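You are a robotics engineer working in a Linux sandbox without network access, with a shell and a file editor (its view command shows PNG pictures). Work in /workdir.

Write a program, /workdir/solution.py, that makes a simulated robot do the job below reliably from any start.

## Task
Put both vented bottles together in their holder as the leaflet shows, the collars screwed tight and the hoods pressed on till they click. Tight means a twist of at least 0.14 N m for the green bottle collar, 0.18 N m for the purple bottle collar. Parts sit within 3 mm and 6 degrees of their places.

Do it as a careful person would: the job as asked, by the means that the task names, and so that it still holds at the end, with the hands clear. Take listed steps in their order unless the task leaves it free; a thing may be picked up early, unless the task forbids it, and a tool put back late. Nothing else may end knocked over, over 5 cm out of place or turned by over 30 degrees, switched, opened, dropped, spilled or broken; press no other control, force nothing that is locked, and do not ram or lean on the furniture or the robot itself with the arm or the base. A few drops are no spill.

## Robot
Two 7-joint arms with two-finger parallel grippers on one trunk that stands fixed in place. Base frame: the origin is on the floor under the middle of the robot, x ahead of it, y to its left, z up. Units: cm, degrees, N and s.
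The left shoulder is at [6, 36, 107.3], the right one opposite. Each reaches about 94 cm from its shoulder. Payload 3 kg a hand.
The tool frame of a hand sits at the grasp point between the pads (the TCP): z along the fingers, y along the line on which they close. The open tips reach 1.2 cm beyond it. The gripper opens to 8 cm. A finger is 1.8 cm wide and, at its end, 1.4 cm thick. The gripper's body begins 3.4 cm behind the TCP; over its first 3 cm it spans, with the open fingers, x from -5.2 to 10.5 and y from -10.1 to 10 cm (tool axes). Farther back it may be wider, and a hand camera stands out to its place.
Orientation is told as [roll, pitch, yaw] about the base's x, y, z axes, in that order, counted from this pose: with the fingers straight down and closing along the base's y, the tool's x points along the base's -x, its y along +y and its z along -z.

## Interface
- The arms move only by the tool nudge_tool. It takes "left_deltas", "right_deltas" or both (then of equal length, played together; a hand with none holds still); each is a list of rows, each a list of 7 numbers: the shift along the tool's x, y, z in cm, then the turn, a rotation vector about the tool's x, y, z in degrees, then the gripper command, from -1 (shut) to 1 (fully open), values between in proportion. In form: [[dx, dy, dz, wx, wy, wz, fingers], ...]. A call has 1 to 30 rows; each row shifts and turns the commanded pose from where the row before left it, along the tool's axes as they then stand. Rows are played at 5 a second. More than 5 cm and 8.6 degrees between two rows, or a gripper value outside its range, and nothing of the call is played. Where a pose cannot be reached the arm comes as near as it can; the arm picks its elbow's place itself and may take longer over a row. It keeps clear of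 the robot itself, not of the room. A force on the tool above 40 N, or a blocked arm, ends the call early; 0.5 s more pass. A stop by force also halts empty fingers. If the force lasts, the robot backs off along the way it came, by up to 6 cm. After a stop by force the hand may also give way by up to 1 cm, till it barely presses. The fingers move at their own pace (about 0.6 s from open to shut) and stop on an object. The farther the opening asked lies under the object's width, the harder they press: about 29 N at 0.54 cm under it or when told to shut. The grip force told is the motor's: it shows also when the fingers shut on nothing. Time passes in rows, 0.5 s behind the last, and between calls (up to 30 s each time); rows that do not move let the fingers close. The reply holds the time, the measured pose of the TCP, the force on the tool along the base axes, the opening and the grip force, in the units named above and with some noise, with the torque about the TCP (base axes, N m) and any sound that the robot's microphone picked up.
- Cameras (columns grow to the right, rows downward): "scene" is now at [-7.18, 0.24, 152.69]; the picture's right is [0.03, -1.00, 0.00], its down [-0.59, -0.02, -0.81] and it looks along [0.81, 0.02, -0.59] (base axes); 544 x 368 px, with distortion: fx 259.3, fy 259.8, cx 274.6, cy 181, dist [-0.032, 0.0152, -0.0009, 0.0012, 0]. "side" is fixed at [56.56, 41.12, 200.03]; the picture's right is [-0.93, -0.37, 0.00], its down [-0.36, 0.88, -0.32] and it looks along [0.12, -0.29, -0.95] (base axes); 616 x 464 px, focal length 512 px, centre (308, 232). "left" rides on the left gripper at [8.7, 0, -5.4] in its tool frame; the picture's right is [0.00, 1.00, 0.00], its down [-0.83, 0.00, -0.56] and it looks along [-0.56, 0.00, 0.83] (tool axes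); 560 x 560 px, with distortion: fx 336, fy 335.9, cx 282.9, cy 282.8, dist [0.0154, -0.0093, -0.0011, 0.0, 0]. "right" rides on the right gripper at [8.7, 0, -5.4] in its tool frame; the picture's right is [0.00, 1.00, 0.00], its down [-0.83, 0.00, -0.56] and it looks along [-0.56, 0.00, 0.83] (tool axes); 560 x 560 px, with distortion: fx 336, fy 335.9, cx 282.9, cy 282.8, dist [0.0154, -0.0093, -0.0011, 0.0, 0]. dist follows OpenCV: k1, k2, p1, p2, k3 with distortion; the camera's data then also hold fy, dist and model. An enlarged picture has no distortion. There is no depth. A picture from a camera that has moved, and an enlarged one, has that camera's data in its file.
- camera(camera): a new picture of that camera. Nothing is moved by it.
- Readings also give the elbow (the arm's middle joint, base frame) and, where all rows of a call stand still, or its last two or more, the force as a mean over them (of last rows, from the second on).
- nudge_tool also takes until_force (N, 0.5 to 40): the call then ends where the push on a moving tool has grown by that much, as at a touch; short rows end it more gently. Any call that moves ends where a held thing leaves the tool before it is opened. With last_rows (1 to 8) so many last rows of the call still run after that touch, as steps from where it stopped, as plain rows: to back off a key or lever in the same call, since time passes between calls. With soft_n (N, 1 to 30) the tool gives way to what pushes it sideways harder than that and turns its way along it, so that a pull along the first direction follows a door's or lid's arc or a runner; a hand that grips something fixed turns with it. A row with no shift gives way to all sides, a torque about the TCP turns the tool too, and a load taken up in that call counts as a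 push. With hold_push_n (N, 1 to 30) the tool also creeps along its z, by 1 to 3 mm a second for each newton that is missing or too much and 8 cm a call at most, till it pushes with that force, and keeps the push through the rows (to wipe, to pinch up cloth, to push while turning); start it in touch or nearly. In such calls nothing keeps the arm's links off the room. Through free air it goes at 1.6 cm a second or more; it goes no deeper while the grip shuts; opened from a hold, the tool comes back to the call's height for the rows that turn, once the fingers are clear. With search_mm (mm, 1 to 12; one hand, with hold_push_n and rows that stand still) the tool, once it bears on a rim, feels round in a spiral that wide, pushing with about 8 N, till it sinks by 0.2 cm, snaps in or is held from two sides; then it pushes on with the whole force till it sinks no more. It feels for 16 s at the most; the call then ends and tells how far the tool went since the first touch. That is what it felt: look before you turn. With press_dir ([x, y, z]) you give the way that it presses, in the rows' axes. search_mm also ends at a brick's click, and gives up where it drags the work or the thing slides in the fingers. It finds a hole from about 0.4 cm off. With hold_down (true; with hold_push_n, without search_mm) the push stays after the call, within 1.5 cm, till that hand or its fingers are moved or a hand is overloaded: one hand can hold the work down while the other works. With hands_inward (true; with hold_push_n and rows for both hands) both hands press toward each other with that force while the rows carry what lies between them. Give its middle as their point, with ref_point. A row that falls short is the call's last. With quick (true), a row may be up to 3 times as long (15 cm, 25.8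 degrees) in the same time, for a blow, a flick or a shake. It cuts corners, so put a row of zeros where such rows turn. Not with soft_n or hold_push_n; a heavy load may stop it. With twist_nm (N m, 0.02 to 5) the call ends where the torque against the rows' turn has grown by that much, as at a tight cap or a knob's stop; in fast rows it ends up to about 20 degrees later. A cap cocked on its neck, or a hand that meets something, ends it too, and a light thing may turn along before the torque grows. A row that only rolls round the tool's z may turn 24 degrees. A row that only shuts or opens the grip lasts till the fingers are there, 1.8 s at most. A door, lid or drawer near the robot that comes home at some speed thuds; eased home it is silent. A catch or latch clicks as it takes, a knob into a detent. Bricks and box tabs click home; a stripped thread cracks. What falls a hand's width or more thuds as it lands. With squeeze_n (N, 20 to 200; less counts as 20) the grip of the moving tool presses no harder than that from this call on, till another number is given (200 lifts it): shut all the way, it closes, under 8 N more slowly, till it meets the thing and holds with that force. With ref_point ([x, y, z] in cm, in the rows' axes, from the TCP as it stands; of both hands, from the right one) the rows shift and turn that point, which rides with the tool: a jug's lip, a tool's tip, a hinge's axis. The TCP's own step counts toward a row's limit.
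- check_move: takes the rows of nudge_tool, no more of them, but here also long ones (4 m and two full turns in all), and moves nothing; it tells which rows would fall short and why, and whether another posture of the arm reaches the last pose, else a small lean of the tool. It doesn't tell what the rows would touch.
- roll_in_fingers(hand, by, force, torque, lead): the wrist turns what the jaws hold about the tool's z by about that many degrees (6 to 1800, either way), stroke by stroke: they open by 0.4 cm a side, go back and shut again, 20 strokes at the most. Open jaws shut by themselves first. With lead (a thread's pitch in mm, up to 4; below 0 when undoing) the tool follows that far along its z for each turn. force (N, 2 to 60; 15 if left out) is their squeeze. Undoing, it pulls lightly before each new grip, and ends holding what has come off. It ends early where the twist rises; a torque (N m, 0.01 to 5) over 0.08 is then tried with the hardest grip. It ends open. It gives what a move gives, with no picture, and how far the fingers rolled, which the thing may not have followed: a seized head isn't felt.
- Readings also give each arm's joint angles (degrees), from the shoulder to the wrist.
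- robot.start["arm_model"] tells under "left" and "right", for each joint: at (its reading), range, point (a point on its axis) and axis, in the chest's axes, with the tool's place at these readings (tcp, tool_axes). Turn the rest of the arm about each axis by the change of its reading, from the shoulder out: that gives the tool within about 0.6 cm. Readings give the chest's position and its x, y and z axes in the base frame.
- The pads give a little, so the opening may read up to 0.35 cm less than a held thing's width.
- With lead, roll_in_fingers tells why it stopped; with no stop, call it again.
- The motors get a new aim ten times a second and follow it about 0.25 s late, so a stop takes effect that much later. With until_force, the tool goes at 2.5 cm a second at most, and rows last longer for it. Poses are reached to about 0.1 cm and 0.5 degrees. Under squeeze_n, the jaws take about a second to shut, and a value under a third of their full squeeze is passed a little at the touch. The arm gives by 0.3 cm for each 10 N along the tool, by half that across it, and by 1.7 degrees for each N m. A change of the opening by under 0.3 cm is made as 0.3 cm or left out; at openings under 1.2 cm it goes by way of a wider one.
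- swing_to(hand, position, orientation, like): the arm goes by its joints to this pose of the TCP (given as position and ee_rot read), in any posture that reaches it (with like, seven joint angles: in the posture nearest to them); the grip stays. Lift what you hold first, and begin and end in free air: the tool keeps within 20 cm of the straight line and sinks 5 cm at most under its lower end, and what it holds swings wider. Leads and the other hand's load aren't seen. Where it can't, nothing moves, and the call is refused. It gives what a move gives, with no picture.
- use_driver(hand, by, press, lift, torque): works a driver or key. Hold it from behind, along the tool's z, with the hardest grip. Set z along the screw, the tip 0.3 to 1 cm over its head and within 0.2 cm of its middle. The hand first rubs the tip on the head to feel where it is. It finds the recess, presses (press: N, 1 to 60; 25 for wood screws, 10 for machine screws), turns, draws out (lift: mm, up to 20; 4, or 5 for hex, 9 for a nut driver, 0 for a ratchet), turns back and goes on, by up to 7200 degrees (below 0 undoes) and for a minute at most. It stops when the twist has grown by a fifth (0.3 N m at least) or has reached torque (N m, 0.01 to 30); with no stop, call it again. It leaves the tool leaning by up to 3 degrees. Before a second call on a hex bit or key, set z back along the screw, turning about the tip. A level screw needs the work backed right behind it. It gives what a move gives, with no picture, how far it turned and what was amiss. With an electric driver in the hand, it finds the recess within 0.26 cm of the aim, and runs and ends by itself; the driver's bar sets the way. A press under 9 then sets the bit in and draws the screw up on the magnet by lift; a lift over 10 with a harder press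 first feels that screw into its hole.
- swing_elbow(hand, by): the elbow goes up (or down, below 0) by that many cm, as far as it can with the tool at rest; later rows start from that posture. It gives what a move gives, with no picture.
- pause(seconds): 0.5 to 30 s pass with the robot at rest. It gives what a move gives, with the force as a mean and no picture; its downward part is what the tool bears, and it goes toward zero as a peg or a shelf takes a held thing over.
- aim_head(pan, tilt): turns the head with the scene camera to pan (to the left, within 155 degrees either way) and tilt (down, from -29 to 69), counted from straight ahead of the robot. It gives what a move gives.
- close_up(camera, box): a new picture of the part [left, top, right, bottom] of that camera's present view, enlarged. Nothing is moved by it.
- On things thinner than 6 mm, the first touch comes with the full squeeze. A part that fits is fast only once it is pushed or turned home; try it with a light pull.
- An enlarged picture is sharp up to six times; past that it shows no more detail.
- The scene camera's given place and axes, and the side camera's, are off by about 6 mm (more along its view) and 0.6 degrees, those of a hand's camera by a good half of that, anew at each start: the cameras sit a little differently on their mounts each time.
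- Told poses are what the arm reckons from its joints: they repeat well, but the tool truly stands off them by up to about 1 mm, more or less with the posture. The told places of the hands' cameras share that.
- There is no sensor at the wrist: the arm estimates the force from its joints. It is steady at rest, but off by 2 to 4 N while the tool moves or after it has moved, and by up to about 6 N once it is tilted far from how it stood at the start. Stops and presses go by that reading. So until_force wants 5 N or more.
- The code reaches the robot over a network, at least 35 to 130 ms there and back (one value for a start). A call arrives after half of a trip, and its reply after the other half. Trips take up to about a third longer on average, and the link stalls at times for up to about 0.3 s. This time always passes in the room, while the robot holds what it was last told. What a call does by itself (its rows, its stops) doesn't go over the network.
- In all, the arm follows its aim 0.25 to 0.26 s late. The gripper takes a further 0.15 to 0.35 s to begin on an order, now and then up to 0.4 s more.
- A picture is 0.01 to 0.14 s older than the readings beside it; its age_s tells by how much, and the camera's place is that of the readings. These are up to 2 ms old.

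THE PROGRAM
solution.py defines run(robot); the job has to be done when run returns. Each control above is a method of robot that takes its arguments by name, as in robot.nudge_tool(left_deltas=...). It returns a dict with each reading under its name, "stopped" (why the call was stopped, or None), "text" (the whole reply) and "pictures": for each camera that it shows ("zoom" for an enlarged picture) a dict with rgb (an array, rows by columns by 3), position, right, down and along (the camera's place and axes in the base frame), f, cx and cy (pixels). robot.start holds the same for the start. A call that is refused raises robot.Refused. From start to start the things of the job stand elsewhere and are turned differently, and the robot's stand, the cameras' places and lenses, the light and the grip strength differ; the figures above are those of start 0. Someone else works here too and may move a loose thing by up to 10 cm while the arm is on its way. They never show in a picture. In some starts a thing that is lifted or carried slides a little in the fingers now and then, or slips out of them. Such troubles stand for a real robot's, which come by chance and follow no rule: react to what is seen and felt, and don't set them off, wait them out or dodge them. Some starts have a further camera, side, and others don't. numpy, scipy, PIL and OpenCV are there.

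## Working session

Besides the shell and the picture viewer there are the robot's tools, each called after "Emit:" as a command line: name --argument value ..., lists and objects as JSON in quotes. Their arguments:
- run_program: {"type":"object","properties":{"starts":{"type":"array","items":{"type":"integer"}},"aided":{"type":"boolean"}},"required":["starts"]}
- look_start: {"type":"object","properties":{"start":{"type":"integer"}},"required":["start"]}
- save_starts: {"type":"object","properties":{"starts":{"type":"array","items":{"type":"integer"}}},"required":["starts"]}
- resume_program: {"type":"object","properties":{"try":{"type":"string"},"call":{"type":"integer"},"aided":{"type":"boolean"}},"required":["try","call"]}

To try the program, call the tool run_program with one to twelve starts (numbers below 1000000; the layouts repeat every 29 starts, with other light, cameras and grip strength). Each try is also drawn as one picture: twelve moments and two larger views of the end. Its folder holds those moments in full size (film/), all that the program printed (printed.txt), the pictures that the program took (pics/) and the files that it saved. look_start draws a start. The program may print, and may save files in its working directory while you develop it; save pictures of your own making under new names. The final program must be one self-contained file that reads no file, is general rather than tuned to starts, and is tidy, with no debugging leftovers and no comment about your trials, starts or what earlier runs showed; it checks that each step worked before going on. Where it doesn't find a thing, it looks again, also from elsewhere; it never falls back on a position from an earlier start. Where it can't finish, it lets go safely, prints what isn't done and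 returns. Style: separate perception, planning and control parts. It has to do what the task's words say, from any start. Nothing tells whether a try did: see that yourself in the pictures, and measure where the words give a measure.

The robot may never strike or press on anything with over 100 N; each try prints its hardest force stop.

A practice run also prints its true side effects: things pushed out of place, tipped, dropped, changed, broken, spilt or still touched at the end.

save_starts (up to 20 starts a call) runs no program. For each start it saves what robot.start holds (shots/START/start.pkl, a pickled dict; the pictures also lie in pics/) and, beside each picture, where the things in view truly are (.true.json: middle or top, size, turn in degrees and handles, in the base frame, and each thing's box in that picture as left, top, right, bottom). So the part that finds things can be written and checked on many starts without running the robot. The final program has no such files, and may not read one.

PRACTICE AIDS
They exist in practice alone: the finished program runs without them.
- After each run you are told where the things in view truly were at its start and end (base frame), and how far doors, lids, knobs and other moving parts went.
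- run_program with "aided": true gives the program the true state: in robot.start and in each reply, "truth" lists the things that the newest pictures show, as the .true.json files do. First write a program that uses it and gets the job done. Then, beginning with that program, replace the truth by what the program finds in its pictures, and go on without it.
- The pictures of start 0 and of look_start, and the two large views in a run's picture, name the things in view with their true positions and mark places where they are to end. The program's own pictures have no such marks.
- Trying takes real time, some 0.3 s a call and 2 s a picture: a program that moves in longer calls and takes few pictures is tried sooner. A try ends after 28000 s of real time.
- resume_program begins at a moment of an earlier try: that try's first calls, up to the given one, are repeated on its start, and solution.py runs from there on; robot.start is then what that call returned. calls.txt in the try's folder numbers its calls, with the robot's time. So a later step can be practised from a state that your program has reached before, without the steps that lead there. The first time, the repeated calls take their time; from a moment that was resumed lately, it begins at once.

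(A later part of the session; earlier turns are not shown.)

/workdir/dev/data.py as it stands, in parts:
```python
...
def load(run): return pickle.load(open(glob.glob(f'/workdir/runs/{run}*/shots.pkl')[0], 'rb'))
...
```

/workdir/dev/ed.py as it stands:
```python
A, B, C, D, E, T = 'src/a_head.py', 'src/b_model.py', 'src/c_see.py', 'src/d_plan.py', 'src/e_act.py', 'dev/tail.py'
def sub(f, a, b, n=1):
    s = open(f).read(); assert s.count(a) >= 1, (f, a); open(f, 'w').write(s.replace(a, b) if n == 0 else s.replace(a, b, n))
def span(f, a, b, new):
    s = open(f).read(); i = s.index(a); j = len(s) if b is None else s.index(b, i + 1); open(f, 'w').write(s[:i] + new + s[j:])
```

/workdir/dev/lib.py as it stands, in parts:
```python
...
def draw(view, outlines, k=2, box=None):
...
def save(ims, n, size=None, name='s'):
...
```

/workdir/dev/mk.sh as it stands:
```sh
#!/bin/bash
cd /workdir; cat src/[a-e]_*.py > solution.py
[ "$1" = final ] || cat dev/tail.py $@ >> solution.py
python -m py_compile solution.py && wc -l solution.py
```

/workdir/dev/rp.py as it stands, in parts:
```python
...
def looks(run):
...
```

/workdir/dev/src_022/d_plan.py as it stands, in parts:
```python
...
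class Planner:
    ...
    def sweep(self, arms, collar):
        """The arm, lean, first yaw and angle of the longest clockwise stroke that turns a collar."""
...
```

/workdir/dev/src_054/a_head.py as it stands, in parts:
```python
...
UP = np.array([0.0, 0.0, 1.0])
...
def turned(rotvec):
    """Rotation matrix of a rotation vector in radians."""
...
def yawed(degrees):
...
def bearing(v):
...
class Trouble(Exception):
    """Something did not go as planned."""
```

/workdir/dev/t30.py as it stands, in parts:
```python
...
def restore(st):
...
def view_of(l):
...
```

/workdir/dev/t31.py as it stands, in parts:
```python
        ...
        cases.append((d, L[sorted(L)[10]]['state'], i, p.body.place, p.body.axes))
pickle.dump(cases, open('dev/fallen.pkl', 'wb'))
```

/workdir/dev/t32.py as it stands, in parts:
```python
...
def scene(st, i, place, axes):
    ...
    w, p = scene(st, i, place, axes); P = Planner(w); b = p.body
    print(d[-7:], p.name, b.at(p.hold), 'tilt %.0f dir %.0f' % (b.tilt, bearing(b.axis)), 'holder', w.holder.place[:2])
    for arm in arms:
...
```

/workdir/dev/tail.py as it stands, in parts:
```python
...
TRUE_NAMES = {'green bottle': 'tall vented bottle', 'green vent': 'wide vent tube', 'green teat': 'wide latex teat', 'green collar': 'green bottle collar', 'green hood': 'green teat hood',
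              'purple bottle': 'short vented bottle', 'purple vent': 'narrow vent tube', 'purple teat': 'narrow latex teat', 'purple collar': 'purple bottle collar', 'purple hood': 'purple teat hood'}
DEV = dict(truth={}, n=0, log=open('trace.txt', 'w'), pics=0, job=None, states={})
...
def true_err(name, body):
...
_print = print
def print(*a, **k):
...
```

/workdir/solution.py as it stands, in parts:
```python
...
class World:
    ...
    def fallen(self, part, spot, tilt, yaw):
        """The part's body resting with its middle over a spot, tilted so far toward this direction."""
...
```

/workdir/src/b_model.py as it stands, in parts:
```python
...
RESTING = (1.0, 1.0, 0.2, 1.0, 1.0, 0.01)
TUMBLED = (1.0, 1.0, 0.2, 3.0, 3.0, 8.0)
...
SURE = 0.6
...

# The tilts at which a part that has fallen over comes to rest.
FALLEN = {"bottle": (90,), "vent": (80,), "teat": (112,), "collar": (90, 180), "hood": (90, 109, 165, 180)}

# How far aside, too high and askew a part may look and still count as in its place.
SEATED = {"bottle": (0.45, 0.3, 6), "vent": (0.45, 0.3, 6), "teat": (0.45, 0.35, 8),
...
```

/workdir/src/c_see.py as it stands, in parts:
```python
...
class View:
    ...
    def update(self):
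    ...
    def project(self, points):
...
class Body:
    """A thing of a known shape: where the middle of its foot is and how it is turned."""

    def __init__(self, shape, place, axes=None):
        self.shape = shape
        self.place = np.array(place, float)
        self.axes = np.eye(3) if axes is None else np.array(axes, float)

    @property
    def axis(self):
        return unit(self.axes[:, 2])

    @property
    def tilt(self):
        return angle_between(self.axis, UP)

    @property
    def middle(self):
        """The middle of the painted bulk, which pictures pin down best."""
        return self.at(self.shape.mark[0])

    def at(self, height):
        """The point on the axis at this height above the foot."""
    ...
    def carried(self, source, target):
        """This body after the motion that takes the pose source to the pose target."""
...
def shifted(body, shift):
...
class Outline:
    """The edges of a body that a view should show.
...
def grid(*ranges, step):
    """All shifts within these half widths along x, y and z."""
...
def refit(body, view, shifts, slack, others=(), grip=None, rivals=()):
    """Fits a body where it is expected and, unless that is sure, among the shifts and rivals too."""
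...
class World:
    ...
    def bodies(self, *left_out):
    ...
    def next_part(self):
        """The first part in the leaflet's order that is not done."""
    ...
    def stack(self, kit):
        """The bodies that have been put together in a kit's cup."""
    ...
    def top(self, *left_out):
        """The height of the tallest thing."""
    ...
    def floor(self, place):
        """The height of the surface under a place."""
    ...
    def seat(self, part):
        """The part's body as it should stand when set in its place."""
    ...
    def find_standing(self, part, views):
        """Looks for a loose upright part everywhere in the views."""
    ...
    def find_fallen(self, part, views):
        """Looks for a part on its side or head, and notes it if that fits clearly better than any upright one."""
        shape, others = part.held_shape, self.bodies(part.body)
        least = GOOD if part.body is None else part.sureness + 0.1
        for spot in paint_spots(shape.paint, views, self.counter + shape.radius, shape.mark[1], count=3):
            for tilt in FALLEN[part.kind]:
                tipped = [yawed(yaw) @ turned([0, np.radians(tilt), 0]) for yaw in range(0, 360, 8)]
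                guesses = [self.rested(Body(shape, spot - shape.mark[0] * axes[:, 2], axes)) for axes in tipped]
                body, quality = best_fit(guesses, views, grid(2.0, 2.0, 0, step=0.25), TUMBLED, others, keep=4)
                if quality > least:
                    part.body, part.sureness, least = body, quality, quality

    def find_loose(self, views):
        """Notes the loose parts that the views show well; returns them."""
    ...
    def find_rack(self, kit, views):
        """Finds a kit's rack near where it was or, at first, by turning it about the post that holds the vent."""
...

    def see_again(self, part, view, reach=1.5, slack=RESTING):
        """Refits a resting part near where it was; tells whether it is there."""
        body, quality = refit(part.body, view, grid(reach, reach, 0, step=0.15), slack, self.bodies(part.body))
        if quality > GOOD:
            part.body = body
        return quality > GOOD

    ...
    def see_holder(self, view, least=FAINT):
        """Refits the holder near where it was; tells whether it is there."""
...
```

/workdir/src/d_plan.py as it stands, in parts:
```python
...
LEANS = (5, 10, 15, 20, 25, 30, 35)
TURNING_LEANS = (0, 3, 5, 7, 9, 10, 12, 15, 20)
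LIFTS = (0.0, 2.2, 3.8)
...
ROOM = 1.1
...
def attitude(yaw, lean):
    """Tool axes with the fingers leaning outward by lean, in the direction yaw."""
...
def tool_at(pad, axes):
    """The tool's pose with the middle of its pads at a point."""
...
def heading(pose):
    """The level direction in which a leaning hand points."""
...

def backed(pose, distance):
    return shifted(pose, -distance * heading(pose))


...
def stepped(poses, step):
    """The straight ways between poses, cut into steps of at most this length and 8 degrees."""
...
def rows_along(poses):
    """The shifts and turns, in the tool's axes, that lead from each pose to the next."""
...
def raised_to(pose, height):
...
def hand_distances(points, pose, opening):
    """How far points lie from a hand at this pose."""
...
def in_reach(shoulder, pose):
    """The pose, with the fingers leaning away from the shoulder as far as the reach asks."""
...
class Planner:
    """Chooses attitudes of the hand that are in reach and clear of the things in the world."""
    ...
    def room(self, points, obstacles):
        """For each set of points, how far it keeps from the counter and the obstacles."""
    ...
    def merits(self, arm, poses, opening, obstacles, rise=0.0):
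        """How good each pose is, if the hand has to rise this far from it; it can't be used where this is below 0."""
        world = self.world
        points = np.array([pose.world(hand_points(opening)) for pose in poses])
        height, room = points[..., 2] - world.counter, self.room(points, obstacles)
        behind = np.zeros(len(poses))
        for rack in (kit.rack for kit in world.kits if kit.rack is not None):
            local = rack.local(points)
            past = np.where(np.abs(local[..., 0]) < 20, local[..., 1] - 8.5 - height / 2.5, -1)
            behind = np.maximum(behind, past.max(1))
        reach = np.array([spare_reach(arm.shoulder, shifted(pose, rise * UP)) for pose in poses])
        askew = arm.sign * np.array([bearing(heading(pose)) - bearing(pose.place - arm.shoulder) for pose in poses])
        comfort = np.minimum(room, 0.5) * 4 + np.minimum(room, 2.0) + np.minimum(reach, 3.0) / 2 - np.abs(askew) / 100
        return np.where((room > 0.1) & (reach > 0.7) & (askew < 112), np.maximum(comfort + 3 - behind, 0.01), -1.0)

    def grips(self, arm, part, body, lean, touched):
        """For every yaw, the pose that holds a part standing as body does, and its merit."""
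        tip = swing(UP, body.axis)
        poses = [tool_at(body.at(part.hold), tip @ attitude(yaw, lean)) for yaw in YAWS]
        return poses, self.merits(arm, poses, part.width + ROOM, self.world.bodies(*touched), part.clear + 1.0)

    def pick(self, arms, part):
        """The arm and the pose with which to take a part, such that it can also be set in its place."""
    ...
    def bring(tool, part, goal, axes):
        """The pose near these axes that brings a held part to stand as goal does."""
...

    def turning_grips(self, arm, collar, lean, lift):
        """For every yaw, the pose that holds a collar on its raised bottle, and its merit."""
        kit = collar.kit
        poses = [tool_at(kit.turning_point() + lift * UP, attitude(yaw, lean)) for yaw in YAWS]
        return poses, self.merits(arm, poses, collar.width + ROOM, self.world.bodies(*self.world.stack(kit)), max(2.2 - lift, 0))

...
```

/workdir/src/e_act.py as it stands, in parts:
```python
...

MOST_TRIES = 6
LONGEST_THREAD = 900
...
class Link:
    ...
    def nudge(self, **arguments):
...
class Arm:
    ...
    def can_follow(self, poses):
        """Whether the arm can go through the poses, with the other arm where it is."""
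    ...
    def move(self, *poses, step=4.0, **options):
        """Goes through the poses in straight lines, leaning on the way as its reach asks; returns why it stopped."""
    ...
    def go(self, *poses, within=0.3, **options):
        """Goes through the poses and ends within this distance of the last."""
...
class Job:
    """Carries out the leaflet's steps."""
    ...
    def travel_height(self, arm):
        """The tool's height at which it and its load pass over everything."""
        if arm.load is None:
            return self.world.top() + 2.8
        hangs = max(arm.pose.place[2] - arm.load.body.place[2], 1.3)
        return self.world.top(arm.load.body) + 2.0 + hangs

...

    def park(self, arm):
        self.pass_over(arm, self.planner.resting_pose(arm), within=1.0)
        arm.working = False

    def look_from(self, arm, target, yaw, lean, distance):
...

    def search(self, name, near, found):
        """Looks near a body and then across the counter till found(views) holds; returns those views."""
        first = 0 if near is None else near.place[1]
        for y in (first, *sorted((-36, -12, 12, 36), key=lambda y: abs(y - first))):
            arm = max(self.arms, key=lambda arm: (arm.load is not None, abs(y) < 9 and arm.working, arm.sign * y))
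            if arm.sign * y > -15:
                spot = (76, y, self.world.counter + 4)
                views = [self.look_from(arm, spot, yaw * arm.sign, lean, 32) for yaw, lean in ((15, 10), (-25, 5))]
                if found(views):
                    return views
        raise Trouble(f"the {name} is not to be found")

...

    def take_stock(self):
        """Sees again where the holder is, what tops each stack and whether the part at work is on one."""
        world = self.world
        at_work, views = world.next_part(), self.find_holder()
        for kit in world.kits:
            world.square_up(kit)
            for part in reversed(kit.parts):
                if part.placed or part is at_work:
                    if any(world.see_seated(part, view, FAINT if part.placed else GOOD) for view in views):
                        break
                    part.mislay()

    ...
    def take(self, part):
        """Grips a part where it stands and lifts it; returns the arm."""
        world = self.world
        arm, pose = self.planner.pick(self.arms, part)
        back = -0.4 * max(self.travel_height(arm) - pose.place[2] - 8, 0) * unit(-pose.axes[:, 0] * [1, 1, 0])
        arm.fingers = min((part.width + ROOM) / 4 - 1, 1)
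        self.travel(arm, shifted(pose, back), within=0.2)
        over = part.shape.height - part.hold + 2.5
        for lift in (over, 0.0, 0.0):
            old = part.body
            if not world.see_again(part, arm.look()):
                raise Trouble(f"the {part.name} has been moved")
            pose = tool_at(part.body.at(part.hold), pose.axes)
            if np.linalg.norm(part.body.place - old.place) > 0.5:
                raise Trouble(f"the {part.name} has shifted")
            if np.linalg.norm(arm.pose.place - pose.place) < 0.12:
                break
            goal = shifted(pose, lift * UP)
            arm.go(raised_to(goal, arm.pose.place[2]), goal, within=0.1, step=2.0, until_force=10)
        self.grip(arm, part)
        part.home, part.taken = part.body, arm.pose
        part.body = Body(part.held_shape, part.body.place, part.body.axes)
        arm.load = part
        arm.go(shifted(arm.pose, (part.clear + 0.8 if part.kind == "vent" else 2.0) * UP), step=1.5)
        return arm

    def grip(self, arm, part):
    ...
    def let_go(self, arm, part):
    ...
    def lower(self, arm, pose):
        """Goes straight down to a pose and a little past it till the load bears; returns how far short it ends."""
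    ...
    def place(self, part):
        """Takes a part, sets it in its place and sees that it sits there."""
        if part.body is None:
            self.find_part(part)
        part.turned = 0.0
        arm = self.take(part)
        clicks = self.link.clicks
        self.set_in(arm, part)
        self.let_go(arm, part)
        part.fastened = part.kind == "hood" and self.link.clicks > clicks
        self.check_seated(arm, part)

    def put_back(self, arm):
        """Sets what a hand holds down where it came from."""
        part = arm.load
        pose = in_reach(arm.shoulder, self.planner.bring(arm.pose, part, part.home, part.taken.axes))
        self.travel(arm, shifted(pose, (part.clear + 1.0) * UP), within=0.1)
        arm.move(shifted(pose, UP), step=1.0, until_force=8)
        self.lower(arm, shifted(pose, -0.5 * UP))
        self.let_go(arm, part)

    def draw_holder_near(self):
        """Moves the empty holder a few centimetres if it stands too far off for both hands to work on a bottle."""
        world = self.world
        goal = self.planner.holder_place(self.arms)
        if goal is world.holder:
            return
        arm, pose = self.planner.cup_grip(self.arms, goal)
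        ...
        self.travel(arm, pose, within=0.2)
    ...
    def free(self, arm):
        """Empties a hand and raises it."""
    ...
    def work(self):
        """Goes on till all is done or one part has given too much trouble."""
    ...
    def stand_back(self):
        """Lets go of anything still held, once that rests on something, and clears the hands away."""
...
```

```bash
cd /workdir && cat > dev/t33.py <<'E'
exec(open('/workdir/dev/t30.py').read().split("if __name__ == '__main__':\n    ims")[0])
GOOD = 0.25
for d in sorted(glob.glob('runs/054_*'))[int(sys.argv[1])::2]:
    L = pickle.load(open(d+'/looks.pkl', 'rb')); ns = sorted(L)
    st = L[ns[11]]['state']; out = []
    for pair in ((0, 4), (5, 9)):
        views = [view_of(L[ns[k]]) for k in pair]
        if L[ns[pair[0]]]['side'] != L[ns[pair[1]]]['side']: continue
        for v, k in zip(views, pair):
            v.mount.offset = st['arms'][L[ns[k]]['side'] == 'right'][0].copy(); v.update()
        for i in range(10):
            w = restore(st); p = w.parts[i]; old = p.body; p.body = None
            up = w.find_standing(p, views)[1]
            w.find_fallen(p, views)
            if p.body is not None: out.append('%s%s up %.2f fallen %.2f t%.0f d%.0f' % ('LR'[pair[0] > 0], p.name, up, p.sureness, p.body.tilt, np.linalg.norm(p.body.middle - old.middle)))
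    print(d[-7:], '; '.join(out), flush=True)
E
(OMP_NUM_THREADS=1 python dev/t33.py 0 > /tmp/a0 2>&1 & OMP_NUM_THREADS=1 python dev/t33.py 1 > /tmp/a1 2>&1; wait); cat /tmp/a0 /tmp/a1
```

```text
start58 Lpurple bottle up 0.10 fallen 0.36 t91 d58; Lpurple teat up 0.51 fallen 0.40 t118 d39; Lpurple hood up 0.12 fallen 0.28 t104 d60; Lgreen vent up 0.69 fallen 0.42 t83 d14; Lgreen teat up 0.82 fallen 0.53 t123 d0; Lgreen collar up 0.81 fallen 0.67 t178 d0; Lgreen hood up 0.83 fallen 0.46 t166 d0; Rpurple teat up 0.84 fallen 0.52 t116 d0; Rpurple collar up 0.74 fallen 0.68 t177 d1; Rpurple hood up 0.91 fallen 0.54 t179 d1; Rgreen teat up 0.23 fallen 0.30 t112 d18
start65 Lpurple teat up 0.39 fallen 0.38 t121 d38; Lpurple hood up 0.09 fallen 0.27 t100 d58; Lgreen vent up 0.83 fallen 0.34 t81 d15; Lgreen teat up 0.85 fallen 0.48 t125 d0; Lgreen collar up 0.80 fallen 0.68 t178 d1; Lgreen hood up 0.79 fallen 0.40 t90 d10; Rpurple teat up 0.80 fallen 0.56 t112 d40; Rpurple collar up 0.73 fallen 0.67 t179 d1; Rpurple hood up 0.83 fallen 0.41 t110 d1; Rgreen teat up 0.29 fallen 0.60 t112 d77
start68 Lpurple teat up 0.46 fallen 0.39 t114 d39; Lgreen vent up 0.80 fallen 0.25 t79 d14; Lgreen teat up 0.84 fallen 0.45 t120 d0; Lgreen collar up 0.84 fallen 0.74 t179 d0; Lgreen hood up 0.69 fallen 0.37 t165 d1; Rpurple vent up 0.73 fallen 0.28 t81 d10; Rpurple teat up 0.84 fallen 0.49 t111 d0; Rpurple collar up 0.74 fallen 0.66 t179 d1; Rpurple hood up 0.72 fallen 0.40 t163 d1
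start88 Lpurple teat up 0.37 fallen 0.39 t111 d42; Lgreen vent up 0.74 fallen 0.26 t84 d16; Lgreen teat up 0.84 fallen 0.49 t124 d0; Lgreen collar up 0.84 fallen 0.72 t179 d1; Lgreen hood up 0.69 fallen 0.31 t167 d1; Rpurple teat up 0.82 fallen 0.51 t109 d41; Rpurple collar up 0.73 fallen 0.66 t179 d1; Rpurple hood up 0.81 fallen 0.58 t179 d2; Rgreen teat up 0.24 fallen 0.55 t109 d80
start91 Lpurple bottle up 0.13 fallen 0.33 t91 d55; Lpurple teat up 0.49 fallen 0.37 t112 d35; Lgreen vent up 0.64 fallen 0.25 t80 d14; Lgreen teat up 0.84 fallen 0.51 t123 d0; Lgreen collar up 0.82 fallen 0.68 t178 d1; Lgreen hood up 0.73 fallen 0.33 t164 d1; Rpurple teat up 0.82 fallen 0.63 t111 d43; Rpurple collar up 0.75 fallen 0.66 t179 d1; Rpurple hood up 0.75 fallen 0.37 t113 d1; Rgreen teat up 0.30 fallen 0.58 t111 d76
start95 Lpurple bottle up 0.10 fallen 0.42 t89 d54; Lpurple teat up 0.32 fallen 0.41 t116 d34; Lpurple hood up 0.11 fallen 0.29 t95 d55; Lgreen vent up 0.56 fallen 0.35 t82 d14; Lgreen teat up 0.78 fallen 0.50 t123 d0; Lgreen collar up 0.78 fallen 0.66 t178 d0; Lgreen hood up 0.75 fallen 0.44 t91 d12; Rpurple teat up 0.77 fallen 0.68 t112 d43; Rpurple collar up 0.71 fallen 0.67 t179 d0; Rpurple hood up 0.80 fallen 0.35 t110 d1; Rgreen teat up 0.23 fallen 0.25 t114 d14
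start61 Lpurple teat up 0.48 fallen 0.40 t111 d38; Lgreen vent up 0.82 fallen 0.32 t79 d14; Lgreen teat up 0.80 fallen 0.47 t124 d0; Lgreen collar up 0.81 fallen 0.69 t180 d0; Lgreen hood up 0.78 fallen 0.48 t166 d0; Rpurple teat up 0.83 fallen 0.49 t114 d0; Rpurple collar up 0.63 fallen 0.58 t180 d1; Rpurple hood up 0.82 fallen 0.45 t113 d1; Rgreen teat up 0.21 fallen 0.57 t111 d75
start67 Lpurple teat up 0.52 fallen 0.41 t117 d39; Lgreen vent up 0.82 fallen 0.49 t84 d15; Lgreen teat up 0.88 fallen 0.51 t121 d0; Lgreen collar up 0.91 fallen 0.82 t180 d1; Lgreen hood up 0.71 fallen 0.35 t164 d1; Rpurple teat up 0.86 fallen 0.64 t113 d38; Rpurple collar up 0.88 fallen 0.82 t180 d1; Rpurple hood up 0.86 fallen 0.43 t110 d1; Rgreen teat up 0.22 fallen 0.81 t114 d18
start87 Lpurple bottle up 0.12 fallen 0.34 t90 d59; Lpurple teat up 0.43 fallen 0.38 t119 d39; Lgreen vent up 0.72 fallen 0.32 t79 d14; Lgreen teat up 0.85 fallen 0.47 t124 d0; Lgreen collar up 0.86 fallen 0.75 t178 d1; Lgreen hood up 0.75 fallen 0.37 t163 d1; Rpurple teat up 0.79 fallen 0.65 t111 d39; Rpurple collar up 0.69 fallen 0.63 t178 d1; Rpurple hood up 0.85 fallen 0.39 t162 d1
start90 Lpurple teat up 0.52 fallen 0.37 t112 d15; Lgreen vent up 0.59 fallen 0.29 t79 d14; Lgreen teat up 0.75 fallen 0.40 t110 d30; Lgreen collar up 0.67 fallen 0.54 t179 d0; Lgreen hood up 0.80 fallen 0.45 t166 d0; Rpurple teat up 0.82 fallen 0.66 t109 d38; Rpurple collar up 0.78 fallen 0.68 t179 d1; Rpurple hood up 0.93 fallen 0.46 t110 d1; Rgreen teat up 0.23 fallen 0.56 t113 d19
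start93 Lpurple teat up 0.42 fallen 0.37 t112 d39; Lgreen vent up 0.75 fallen 0.31 t83 d14; Lgreen teat up 0.82 fallen 0.53 t123 d0; Lgreen collar up 0.79 fallen 0.64 t178 d0; Lgreen hood up 0.72 fallen 0.37 t166 d1; Rpurple teat up 0.84 fallen 0.48 t112 d38; Rpurple collar up 0.82 fallen 0.74 t179 d1; Rpurple hood up 0.94 fallen 0.48 t112 d1; Rgreen teat up 0.27 fallen 0.56 t113 d75
start99 Lpurple teat up 0.46 fallen 0.44 t116 d37; Lgreen vent up 0.85 fallen 0.29 t80 d14; Lgreen teat up 0.87 fallen 0.42 t116 d26; Lgreen collar up 0.84 fallen 0.76 t179 d1; Lgreen hood up 0.74 fallen 0.37 t165 d0; Rpurple teat up 0.79 fallen 0.55 t111 d39; Rpurple collar up 0.70 fallen 0.64 t178 d1; Rpurple hood up 0.79 fallen 0.39 t162 d1; Rgreen teat up 0.17 fallen 0.56 t110 d75
```

```bash
cd /workdir && cat > dev/t34.py <<'E'
exec(open('/workdir/dev/t30.py').read().split("if __name__ == '__main__':\n    ims")[0])
ims = []
for s, side, i in ((65, 1, 7), (67, 1, 7), (90, 1, 7), (95, 1, 2), (67, 0, 6), (95, 0, 0), (95, 0, 9), (99, 0, 2), (99, 0, 7)):
    L = pickle.load(open(f'runs/054_start{s}/looks.pkl', 'rb')); ns = sorted(L)
    st = L[ns[11]]['state']; pair = ((0, 4), (5, 9))[side]
    views = [view_of(L[ns[k]]) for k in pair]
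    for v in views: v.mount.offset = st['arms'][side][0].copy(); v.update()
    w = restore(st); p = w.parts[i]; p.body = None
    w.find_fallen(p, views); b = p.body
    print(s, p.name, b.middle, '%.2f' % p.sureness, [round(Outline(b, v, w.bodies(b)).share_in_view, 2) for v in views])
    for v in views:
        c = np.clip(v.project(b.middle), 70, 490)
        ims.append(draw(v, [Outline(b, v, w.bodies(b))], 2, (c[0]-70, c[1]-70, c[0]+70, c[1]+70)))
save(ims, 6)
E
python dev/t34.py
```

```text
65 green teat [ 90.83 -50.87  92.66] 0.60 [np.float64(0.69), np.float64(0.04)]
67 green teat [81.81  8.6  92.76] 0.81 [np.float64(0.49), np.float64(0.18)]
90 green teat [79.95  7.02 92.81] 0.56 [np.float64(0.43), np.float64(0.19)]
95 purple teat [ 90.31 -50.66  92.43] 0.68 [np.float64(0.57), np.float64(0.0)]
67 green vent [86.16 43.51 93.21] 0.49 [np.float64(0.62), np.float64(0.0)]
95 purple bottle [87.57 31.72 93.31] 0.42 [np.float64(0.41), np.float64(0.73)]
95 green hood [80.15 30.95 94.06] 0.44 [np.float64(0.35), np.float64(0.0)]
99 purple teat [68.69 21.18 92.47] 0.44 [np.float64(0.44), np.float64(0.47)]
99 green teat [78.69 -3.52 92.81] 0.42 [np.float64(0.79), np.float64(0.51)]
```

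View /workdir/dev/out/s.png

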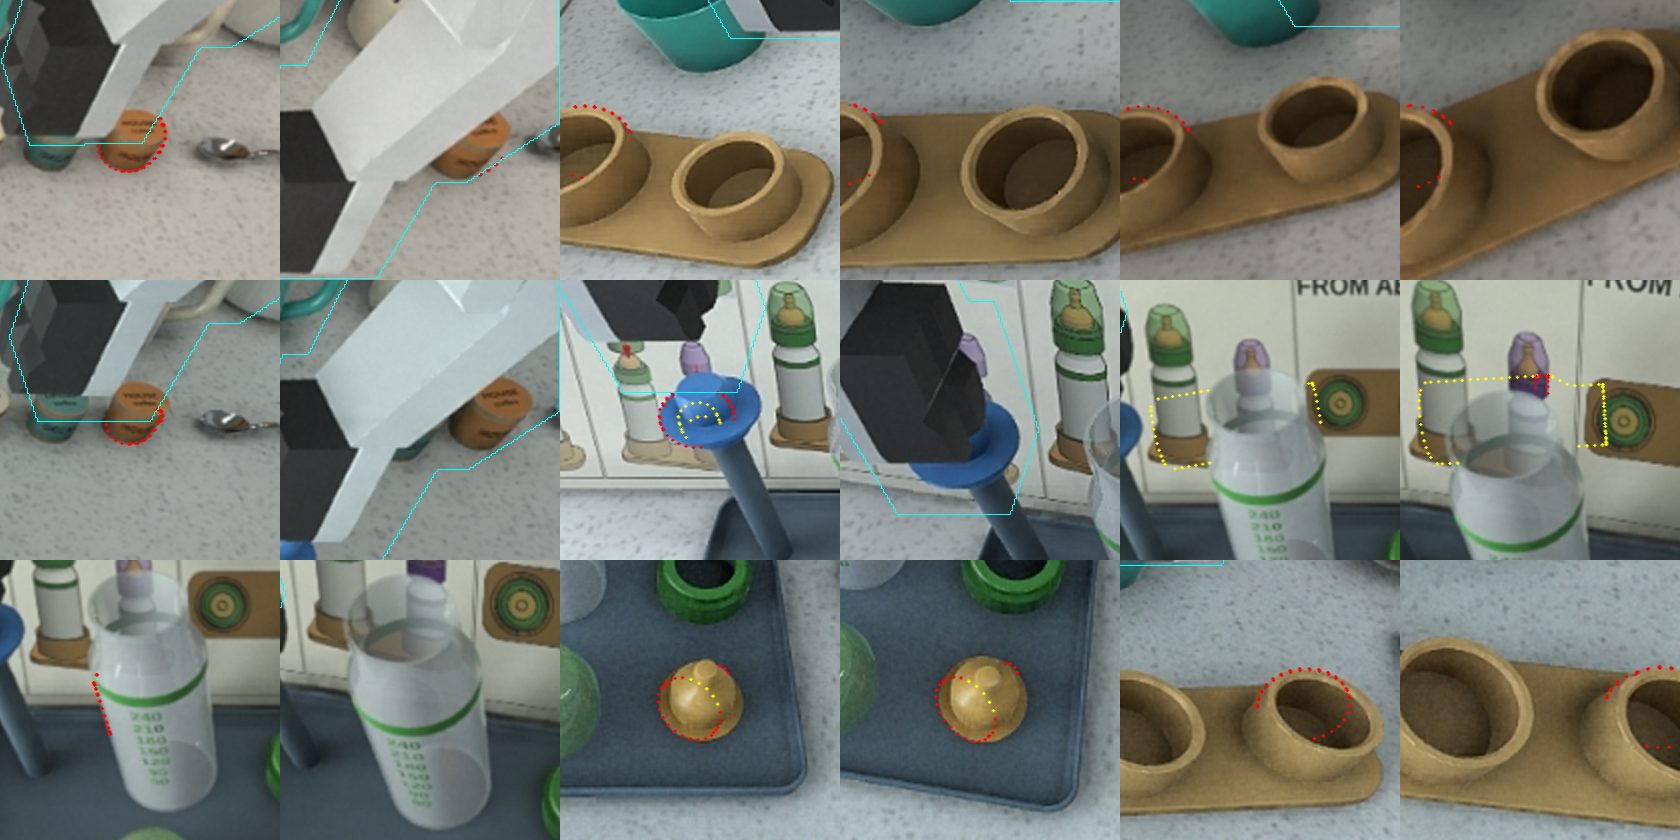

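```bash
cd /workdir && python - <<'E'
exec(open('dev/ed.py').read())
span(B, '# The tilts at which a part that has fallen', '# How far aside', '''# The tilts at which a part that has fallen comes to rest, the likeliest first,
# and the tilt from which it falls back onto its foot.
FALLEN = {"bottle": (90,), "vent": (80,), "teat": (112, 15), "collar": (90, 180, 15), "hood": (100, 180, 165, 88, 15)}
RIGHTS_ITSELF = {"bottle": 12, "vent": -1, "teat": 35, "collar": 35, "hood": 28}

''')
sub(C, '''                if quality > least:
                    part.body, part.sureness, least''', '''                if quality > least:
                    quality *= min(sum(Outline(body, view, others).share_in_view for view in views) / 1.4, 1)
                if quality > least:
                    part.body, part.sureness, least''')
sub(C, '''    @property
    def middle(self):''', '''    @property
    def toppled(self):
        return self.tilt > 30

    @property
    def middle(self):''')
sub(C, '''    def see_again(self, part, view, reach=1.5, slack=RESTING):
        """Refits a resting part near where it was; tells whether it is there."""
        body, quality = refit(part.body, view, grid(reach, reach, 0, step=0.15), slack, self.bodies(part.body))''',
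'''    def see_again(self, part, view):
        """Refits a resting part near where it was; tells whether it is there."""
        slack = TUMBLED if part.body.toppled else RESTING
        body, quality = refit(part.body, view, grid(1.5, 1.5, 0, step=0.15), slack, self.bodies(part.body))''')
# planning
sub(D, '''TURNING_LEANS''', '''LOW_LEANS = np.arange(-55, 36, 5)
WRIST_ROLLS = (-200, 112)
LOWEST_GRIP = 1.62
TURNING_LEANS''')
sub(D, '''def backed(pose, distance):''', '''def slant(pose, body):
    """The lean that a hand at this pose would have if the body that it holds stood upright."""
    x, _, z = body.axis @ pose.axes
    return float(np.degrees(np.arctan2(-x, -z)))


def goes_straight_in(pose, body):
    """Whether a body held at this pose can be set in its place without a new grip."""
    return 0 < slant(pose, body) < LEANS[-1] + 3


def wrist_roll(arm, pose):
    """How far the hand is turned outward from the arm's own direction, counted between the wrist's stops."""
    return (arm.sign * (bearing(heading(pose)) - bearing(pose.place - arm.shoulder)) + 225) % 360 - 225


def unwound(arm, first, last):
    """The way between two poses on which the wrist keeps off its stops."""
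    rolls = [wrist_roll(arm, pose) for pose in (first, last)]
    place = (first.place + last.place) / 2
    halfway = Body(None, place, attitude(bearing(place - arm.shoulder) + arm.sign * np.mean(rolls), 0))
    return [first, halfway, last] if np.ptp(rolls) > 150 else [first, last]


def backed(pose, distance):''')
span(D, "        askew = arm.sign * np.array(", "    def grips(", '''        roll = np.array([wrist_roll(arm, pose) for pose in poses])
        comfort = np.minimum(room, 0.5) * 4 + np.minimum(room, 2.0) + np.minimum(reach, 3.0) / 2 - np.abs(roll) / 100
        usable = (room > 0.1) & (reach > 0.7) & (roll > WRIST_ROLLS[0]) & (roll < WRIST_ROLLS[1])
        return np.where(usable, np.maximum(comfort + 3 - behind, 0.01), -1.0)

''')
sub(D, '''    def turning_grips(self''', '''    def low_grip(self, part, body, axes):
        """The pose with these axes that holds a part lying as body does, with the fingertips off the surface."""
        return raised_to(tool_at(body.at(part.hold), axes), self.world.floor(body.middle) + LOWEST_GRIP)

    def fallen_grips(self, arms, part):
        """The arms and poses, with their merits, that take a fallen part; the more nearly from its top the better."""
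        body, hull = part.body, part.body.hull()
        turns = [turned(np.radians(roll) * body.axis) @ attitude(bearing(body.axis) + flip, lean)
                 for roll in range(0, 360, 15) for flip in (0, 180) for lean in LOW_LEANS]
        poses = [self.low_grip(part, body, axes) for axes in turns if axes[2, 2] < -0.5 and abs(axes[2, 1]) < 0.3]
        poses = [pose for pose in poses if hand_distances(hull, pose, part.width + 0.3).min() > 0]
        for arm in arms if poses else ():
            for pose, merit in zip(poses, self.merits(arm, poses, part.width + ROOM, self.world.bodies(body), 3.0)):
                least_tilt = np.abs(slant(pose, body) - LOW_LEANS).min()
                work_left = np.interp(least_tilt, (0, 30, 36, 95, 125), (0, 3, 7, 7, 13))
                if merit > 0:
                    yield merit - work_left + 4 * goes_straight_in(pose, body), arm, pose

    def rack_poses(self, arm, part, lean):
        """The poses with this lean at which a held part just touches a free place on the arm's rack, and its body there."""
        world = self.world
        racks = [kit.rack for kit in world.kits if kit.rack is not None and kit.rack.place[1] * arm.sign > 0]
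        for spot in (spot for rack in racks for spot in rack.world(grid(7.5, 5, 0, step=2.5))):
            for yaw in range(0, 360, 20):
                pose = tool_at(spot, attitude(yaw, lean))
                body = part.body.carried(arm.pose, pose)
                rested = world.rested(body)
                if self.room((rested.hull() + 0.6 * UP)[None], world.bodies(part.body))[0] > 0.4:
                    yield raised_to(shifted(pose, rested.place - body.place), world.floor(spot) + LOWEST_GRIP), rested

    def lay_downs(self, arm, part):
        """The poses, with their merits, at which a fallen part is let go: upright, or else lying handier to take."""
        others, opening = self.world.bodies(part.body), part.width + ROOM
        tilts = np.abs(slant(arm.pose, part.body) - LOW_LEANS)
        goals = (0, FALLEN[part.kind][0]) if tilts.min() < RIGHTS_ITSELF[part.kind] else FALLEN[part.kind][:1]
        for goal in goals:
            for pose, body in self.rack_poses(arm, part, LOW_LEANS[np.abs(tilts - goal).argmin()]):
                again = self.low_grip(part, body, attitude(bearing(body.axis), -50) if goal else attitude(0, 20))
                now, then = self.merits(arm, [pose, again], opening, others, 3.0)
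                apart = min(np.linalg.norm((other.middle - body.middle)[:2]) for other in others if other.shape.radius < 4)
                if now > 0:
                    yield now + then + min(apart, 9) / 2 - goal / 10, arm, pose

    def turning_grips(self''')
# control
span(E, "        hangs = max(arm.pose.place[2]", "    def park(", '''        hangs = np.linalg.norm(arm.pose.place - arm.load.body.place)
        return self.world.top(arm.load.body) + 2.0 + max(hangs, 1.3)

    def way_over(self, arm, pose):
        """The way up and over everything to a pose, or to above it if it is low."""
        height = self.travel_height(arm)
        return unwound(arm, raised_to(arm.pose, height), in_reach(arm.shoulder, raised_to(pose, height)))

    def pass_over(self, arm, pose, **options):
        arm.go(*self.way_over(arm, pose), **options)

    def make_way(self, arm):
        for other in self.arms:
            if other is not arm and other.working:
                self.park(other)

    def travel(self, arm, pose, **options):
        """Passes over to a pose once the other arm has made way."""
        self.make_way(arm)
        arm.working = True
        self.pass_over(arm, pose, **options)

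    def best_followed(self, options, complaint):
        """Of arms and poses with their merits, the best arm and pose that the joints can follow."""
        for _, arm, pose in sorted(options, key=first_of, reverse=True)[:40]:
            self.make_way(arm)
            if arm.can_follow([*self.way_over(arm, pose), pose]):
                return arm, pose
        raise Trouble(complaint)

''')
span(E, "    def search(self", "    def take_stock(", '''    def sweep(self, near):
        """Yields pairs of views, taken near a body and then across the counter."""
        first = 0 if near is None else near.place[1]
        for y in (first, *sorted((-36, -12, 12, 36), key=lambda y: abs(y - first))):
            arm = max(self.arms, key=lambda arm: (arm.load is not None, abs(y) < 9 and arm.working, arm.sign * y))
            if arm.sign * y > -15:
                spot = (76, y, self.world.counter + 4)
                yield [self.look_from(arm, spot, yaw * arm.sign, lean, 32) for yaw, lean in ((15, 10), (-25, 5))]

    def find_holder(self):
        """Looks for the holder; returns the views that show it."""
        world = self.world
        for views in self.sweep(world.holder):
            if world.holder is not None and world.see_holder(views[-1], SURE) or world.find_holder(views):
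                return views
        raise Trouble("the holder is not to be found")

    def find_part(self, part):
        """Looks for a loose part till it is sure of it or has looked everywhere, and anew at the things round it."""
        world = self.world
        for views in self.sweep(part.kit.rack):
            world.find_rack(part.kit, views)
            world.find_loose(views)
            world.find_fallen(part, views)
            if part.body is not None and part.sureness > SURE:
                return
        if part.body is None:
            raise Trouble(f"the {part.name} is not to be found")

''')
span(E, '''        """Grips a part where it stands and lifts it''', "        back = -0.4", '''        """Grips a part where it stands or lies and lifts it; returns the arm."""
        world, planner = self.world, self.planner
        if part.body.toppled:
            arm, pose = self.best_followed(planner.fallen_grips(self.arms, part), f"no hand can take the {part.name}")
        else:
            arm, pose = planner.pick(self.arms, part)
''')
sub(E, '''            pose = tool_at(part.body.at(part.hold), pose.axes)
            if np.linalg.norm(part.body.place - old.place) > 0.5:''', '''            pose = planner.low_grip(part, part.body, pose.axes)
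            if np.linalg.norm(part.body.middle - old.middle) > 0.5:''')
sub(E, '''        arm = self.take(part)
        clicks''', '''        arm = self.take(part)
        if part.body.toppled and not goes_straight_in(arm.pose, part.body):
            _, pose = self.best_followed(self.planner.lay_downs(arm, part), f"there is no room to turn the {part.name} over")
            self.set_down(arm, shifted(pose, 0.2 * UP))
            raise Trouble(f"the {part.name} needs a new grip")
        clicks''')
span(E, "    def put_back(self, arm):", "    def draw_holder_near", '''    def set_down(self, arm, pose):
        """Carries what a hand holds to a pose and lets it go there, or where it bears."""
        part = arm.load
        self.travel(arm, shifted(pose, (part.clear + 1.5) * UP), within=0.1)
        arm.move(shifted(pose, 1.5 * UP), step=1.0, until_force=8)
        self.lower(arm, pose)
        self.let_go(arm, part)

    def put_back(self, arm):
        """Sets what a hand holds down where it came from."""
        part = arm.load
        pose = in_reach(arm.shoulder, self.planner.bring(arm.pose, part, part.home, part.taken.axes))
        self.set_down(arm, shifted(pose, -0.5 * UP))

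''')
sub(E, "MOST_TRIES = 6", "MOST_TRIES = 8")
E
cat > dev/t35.py <<'E'
exec(open('/workdir/dev/t32.py').read().split("if __name__ == '__main__':\n  for d")[0])
def desc(arm, pose, body): return '%s %s yaw %.0f roll %.0f lean %.0f slant %.0f' % (arm.side, pose.place, bearing(heading(pose)), wrist_roll(arm, pose), slant(pose, Body(None, UP)), slant(pose, body))
for d, st, i, place, axes in pickle.load(open('dev/fallen.pkl', 'rb'))[int(sys.argv[1])::2]:
    w, p = scene(st, i, place, axes); P = Planner(w); b = p.body
    print(d[-7:], p.name, b.at(p.hold), 'tilt %.0f dir %.0f' % (b.tilt, bearing(b.axis)))
    for k in range(4):
        t0 = time.time(); o = list(P.fallen_grips(arms, p))
        if not o: print('    no grip'); break
        m, arm, pose = max(o, key=first_of); print('    take %.1f' % m, desc(arm, pose, p.body), len(o), '%.0fs' % (time.time()-t0))
        if goes_straight_in(pose, p.body):
            arm.pose = pose; print('    put', desc(arm, P.put(arm, p, w.seat(p), w.stack(p.kit)), w.seat(p))); break
        arm.pose = pose; t0 = time.time(); o = list(P.lay_downs(arm, p))
        if not o: print('    no room'); break
        m, arm, put = max(o, key=first_of); b = p.body.carried(pose, put)
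        print('    lay %.1f' % m, desc(arm, put, b), 'tilt %.0f dir %.0f' % (b.tilt, bearing(b.axis)), len(o), '%.0fs' % (time.time()-t0), flush=True)
        if b.tilt < RIGHTS_ITSELF[p.kind]: break
        rest = min(dict(bottle=(90,), vent=(80,), teat=(115,), collar=(90, 135), hood=(90, 109, 170))[p.kind], key=lambda t: abs(t - b.tilt)); rest = 180 if rest > 130 else rest
        ax = yawed(bearing(b.axis)) @ turned([0, np.radians(rest), 0])
        p.body = w.rested(Body(b.shape, b.middle - b.shape.mark[0]*ax[:, 2], ax))
E
python dev/t31.py; (OMP_NUM_THREADS=1 python dev/t35.py 0 > /tmp/a0 2>&1 & OMP_NUM_THREADS=1 python dev/t35.py 1 > /tmp/a1 2>&1; wait); cat /tmp/a0 /tmp/a1
```

```text
_start1 purple hood [ 72.68 -26.04  93.5 ] tilt 89 dir -23
    take 0.8 R [ 72.74 -25.98  93.79] yaw 156 roll -148 lean 5 slant -84 38 0s
    lay 7.8 R [ 71.35 -28.48  93.89] yaw -80 roll 87 lean 15 slant -84 tilt 99 dir 100 392 2s
    take 10.3 R [ 71.32 -28.32  93.74] yaw 100 roll -93 lean -55 slant 35 34 0s
    put R [ 77.21  -2.73 104.85] yaw 25 roll 0 lean 35 slant 35
start11 purple vent [ 89.24 -18.05  92.67] tilt 88 dir -2
    take -7.0 R [ 89.14 -18.05  92.95] yaw -2 roll 14 lean 20 slant 108 10 0s
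    lay 2.7 R [ 72.93 -29.5   93.82] yaw -160 roll -194 lean 30 slant 108 tilt 78 dir -160 36 1s
    take 9.3 R [ 72.58 -29.63  93.54] yaw -160 roll -195 lean -45 slant 35 56 0s
    put R [ 71.38  -1.78 104.14] yaw 30 roll -2 lean 35 slant 35
start11 green vent [69.87 24.29 93.89] tilt 80 dir -97
    take 5.6 L [69.79 24.17 94.15] yaw 86 roll 96 lean 25 slant -55 73 0s
    lay 8.5 L [65.72 35.86 94.1 ] yaw 0 roll 0 lean 25 slant -55 tilt 80 dir -180 33 1s
    take 9.9 L [65.6  35.86 94.  ] yaw -180 roll -180 lean -55 slant 25 54 0s
    put L [ 72.33   8.66 107.17] yaw -20 roll 2 lean 25 slant 25
_start2 green vent [80.71  4.01 93.45] tilt 79 dir 164
    no grip
_start5 purple collar [69.54 -8.34 91.28] tilt 180 dir 102
    take -2.8 R [69.58 -8.57 92.61] yaw -78 roll 102 lean -50 slant 130 28 2s
    lay 5.0 R [ 68.93 -15.91  93.9 ] yaw 140 roll -122 lean 35 slant 130 tilt 95 dir 140 71 2s
    take 8.8 R [ 67.75 -14.91  93.77] yaw 140 roll -121 lean -55 slant 35 53 0s
    put R [ 74.07  -2.55 103.69] yaw 25 roll 1 lean 35 slant 35
_start5 green hood [67.44 38.7  94.43] tilt 162 dir 91
    take 0.1 L [67.52 38.94 94.59] yaw 76 roll 74 lean -56 slant 107 230 2s
    lay 9.6 L [68.63 23.22 94.39] yaw 40 roll 52 lean 5 slant 107 tilt 102 dir 40 365 2s
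    take 4.9 L [68.84 23.39 94.24] yaw 40 roll 51 lean -50 slant 59 142 0s
    lay 20.5 L [68.92 33.23 94.37] yaw 0 roll 3 lean 35 slant 59 tilt 24 dir 0 578 5s
_start9 purple hood [75.06 -8.11 93.29] tilt 85 dir 95
    take 0.3 L [74.98 -8.12 93.58] yaw -87 roll -54 lean -0 slant -85 19 0s
    lay 7.4 L [72.37 20.94 93.91] yaw 40 roll 53 lean 15 slant -85 tilt 100 dir -140 175 2s
    take 5.6 R [72.28 20.87 93.83] yaw 40 roll 1 lean 35 slant -74 44 0s
    lay 18.8 R [ 74.88 -29.3   93.99] yaw 80 roll -74 lean -55 slant -74 tilt 19 dir -100 572 5s
_start9 green collar [90.88 -2.24 93.05] tilt 6 dir 60
    take -0.0 R [90.7  -2.33 93.28] yaw -150 roll -188 lean -41 slant -46 4 3s
    lay 15.6 R [ 76.57 -18.39  93.49] yaw 140 roll -126 lean -45 slant -46 tilt 1 dir -40 158 4s
_start1 green teat [68.36 25.45 92.82] tilt 115 dir 99
    take -1.6 L [68.36 25.45 93.12] yaw -81 roll -71 lean -0 slant -115 22 0s
    lay 4.0 L [65.81 25.25 93.29] yaw 0 roll 10 lean -5 slant -115 tilt 110 dir -180 54 1s
    take 2.5 L [65.63 25.25 93.07] yaw 0 roll 10 lean 35 slant -80 32 0s
    lay 17.7 L [65.83 25.   93.99] yaw -80 roll -70 lean -55 slant -80 tilt 25 dir 100 50 3s
start11 purple hood [71.27 -7.83 93.24] tilt 84 dir 94
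    take -0.1 R [71.28 -7.95 93.51] yaw 94 roll -71 lean 25 slant 109 10 0s
    lay 8.3 R [ 72.26 -22.12  93.88] yaw 80 roll -68 lean 10 slant 109 tilt 99 dir 80 399 2s
    take 10.6 R [ 72.32 -21.84  93.73] yaw 80 roll -68 lean -55 slant 35 52 0s
    put R [ 71.38  -1.78 104.84] yaw 30 roll -2 lean 35 slant 35
_start2 purple hood [ 73.1  -23.01  93.61] tilt 109 dir 106
    take 4.4 R [ 73.03 -22.77  93.78] yaw 106 roll -95 lean -55 slant 54 69 0s
    lay 19.9 R [ 75.69 -27.43  94.09] yaw 0 roll 7 lean 35 slant 54 tilt 19 dir -0 489 4s
_start5 purple vent [84.09 -9.81 92.77] tilt 86 dir 43
    no grip
_start5 green vent [75.22 24.18 93.89] tilt 79 dir -91
    take 3.0 L [75.14 24.18 94.18] yaw 92 roll 101 lean -0 slant -79 54 0s
    lay 8.2 L [66.71 35.84 94.25] yaw 0 roll 0 lean -0 slant -79 tilt 79 dir 180 59 1s
    take 9.8 L [66.46 35.84 94.01] yaw 180 roll -180 lean -55 slant 25 50 0s
    put L [ 74.5    7.91 107.17] yaw -20 roll 2 lean 25 slant 25
_start9 purple vent [ 70.42 -10.33  92.61] tilt 88 dir 163
    no grip
_start9 green vent [81.33 13.59 93.3 ] tilt 80 dir -91
    take -7.0 L [81.33 13.71 93.57] yaw -91 roll -74 lean 25 slant 105 10 0s
    lay 2.3 L [67.23 36.01 94.12] yaw -20 roll -20 lean 25 slant 105 tilt 80 dir -20 32 1s
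    take 3.9 L [67.45 36.01 94.13] yaw -23 roll -23 lean -15 slant 65 47 0s
    lay 6.5 L [67.27 35.97 94.14] yaw 180 roll -180 lean -15 slant 65 tilt 80 dir 180 64 1s
    take 9.9 L [67.1  35.97 94.02] yaw 180 roll -180 lean -55 slant 25 52 0s
    put L [ 79.29   7.81 107.2 ] yaw -20 roll 1 lean 25 slant 25
```

```bash
cd /workdir && cat > dev/x24.py <<'E'

_set_in, _screw = Job.set_in, Job.screw
def set_in(job, arm, part):
    w = job.world; rng = DEV['rng']
    if part in DEV['dropped'] or part.kind not in DEV['kinds'] or part.kind == 'bottle' and rng.random() < 0.6: return _set_in(job, arm, part)
    DEV['dropped'].append(part)
    pose = shifted(job.planner.put(arm, part, w.seat(part), w.stack(part.kit)), (part.clear + 1.0)*UP)
    job.make_way(arm)
    rows = rows_along(stepped([arm.pose, *job.way_over(arm, pose)], 4.0))
    k = rng.integers(2, len(rows) - 2); wide = min((part.width + 0.9)/4 - 1, 1)
    job.link.nudge(**{arm.side + '_deltas': [[*map(float, r), arm.fingers if j < k else wide] for j, r in enumerate(rows)]})
    arm.fingers = wide; arm.load = None
    job.link.readings = job.link.robot.pause(seconds=1.5)
    raise Trouble('DROPPED %s %d/%d' % (part.name, k, len(rows)))
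Job.set_in = set_in
def screw(job, collar): collar.fastened = True
Job.screw = screw
def press_home(job, hood): hood.fastened = True
Job.press_home = press_home
_find_part = Job.find_part
def find_part(job, part):
    try: _find_part(job, part)
    finally:
        t = DEV['truth'].get(TRUE_NAMES[part.name])
        print('found', DEV['n'], part.name, t and t['centre'], 'q %.2f' % part.sureness, true_err(part.name, part.body), part.body and 'dir %.0f' % bearing(part.body.axis))
Job.find_part = find_part
_best = Job.best_followed
def best_followed(job, options, complaint):
    n = DEV['n']; arm, pose = _best(job, options, complaint); p = job.world.next_part()
    print('    lay' if arm.load else '    take', arm.side, pose.place, 'yaw %.0f roll %.0f lean %.0f' % (bearing(heading(pose)), wrist_roll(arm, pose), slant(pose, Body(None, UP))), 'calls', DEV['n'] - n)
    _print('  lay' if arm.load else '  take', arm.side[0], 'roll %.0f lean %.0f' % (wrist_roll(arm, pose), slant(pose, Body(None, UP))), '(%d)' % (DEV['n'] - n))
    return arm, pose
Job.best_followed = best_followed
MOST_TRIES = 6
def _run(robot):
    job = Job(robot); w = job.world; job.holder_tries = 0
    DEV.update(dropped=[], kinds=KINDS, rng=np.random.default_rng(SEED + int(abs(robot.start['left_position'][0]*1000 + robot.start['right_position'][1]*777))))
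    while True:
        job.work(); p = w.next_part()
        if p is None: break
        _print('GAVE UP', p.name)
        if p.kind == 'bottle' or len(DEV.setdefault('gave', [])) > 1: break
        DEV['gave'].append(p)
        for a in job.arms:
            if a.working: job.free(a)
        p.kit.parts.remove(p) if 0 else None
        p.body = None; p.__class__ = type('Skipped', (Part,), dict(done=True)); p.placed = False
    job.stand_back()
E
echo "KINDS, SEED = ('bottle', 'vent', 'teat', 'hood'), 0" > dev/x25.py; dev/mk.sh dev/x24.py dev/x25.py
```

```text
2154 solution.py
```

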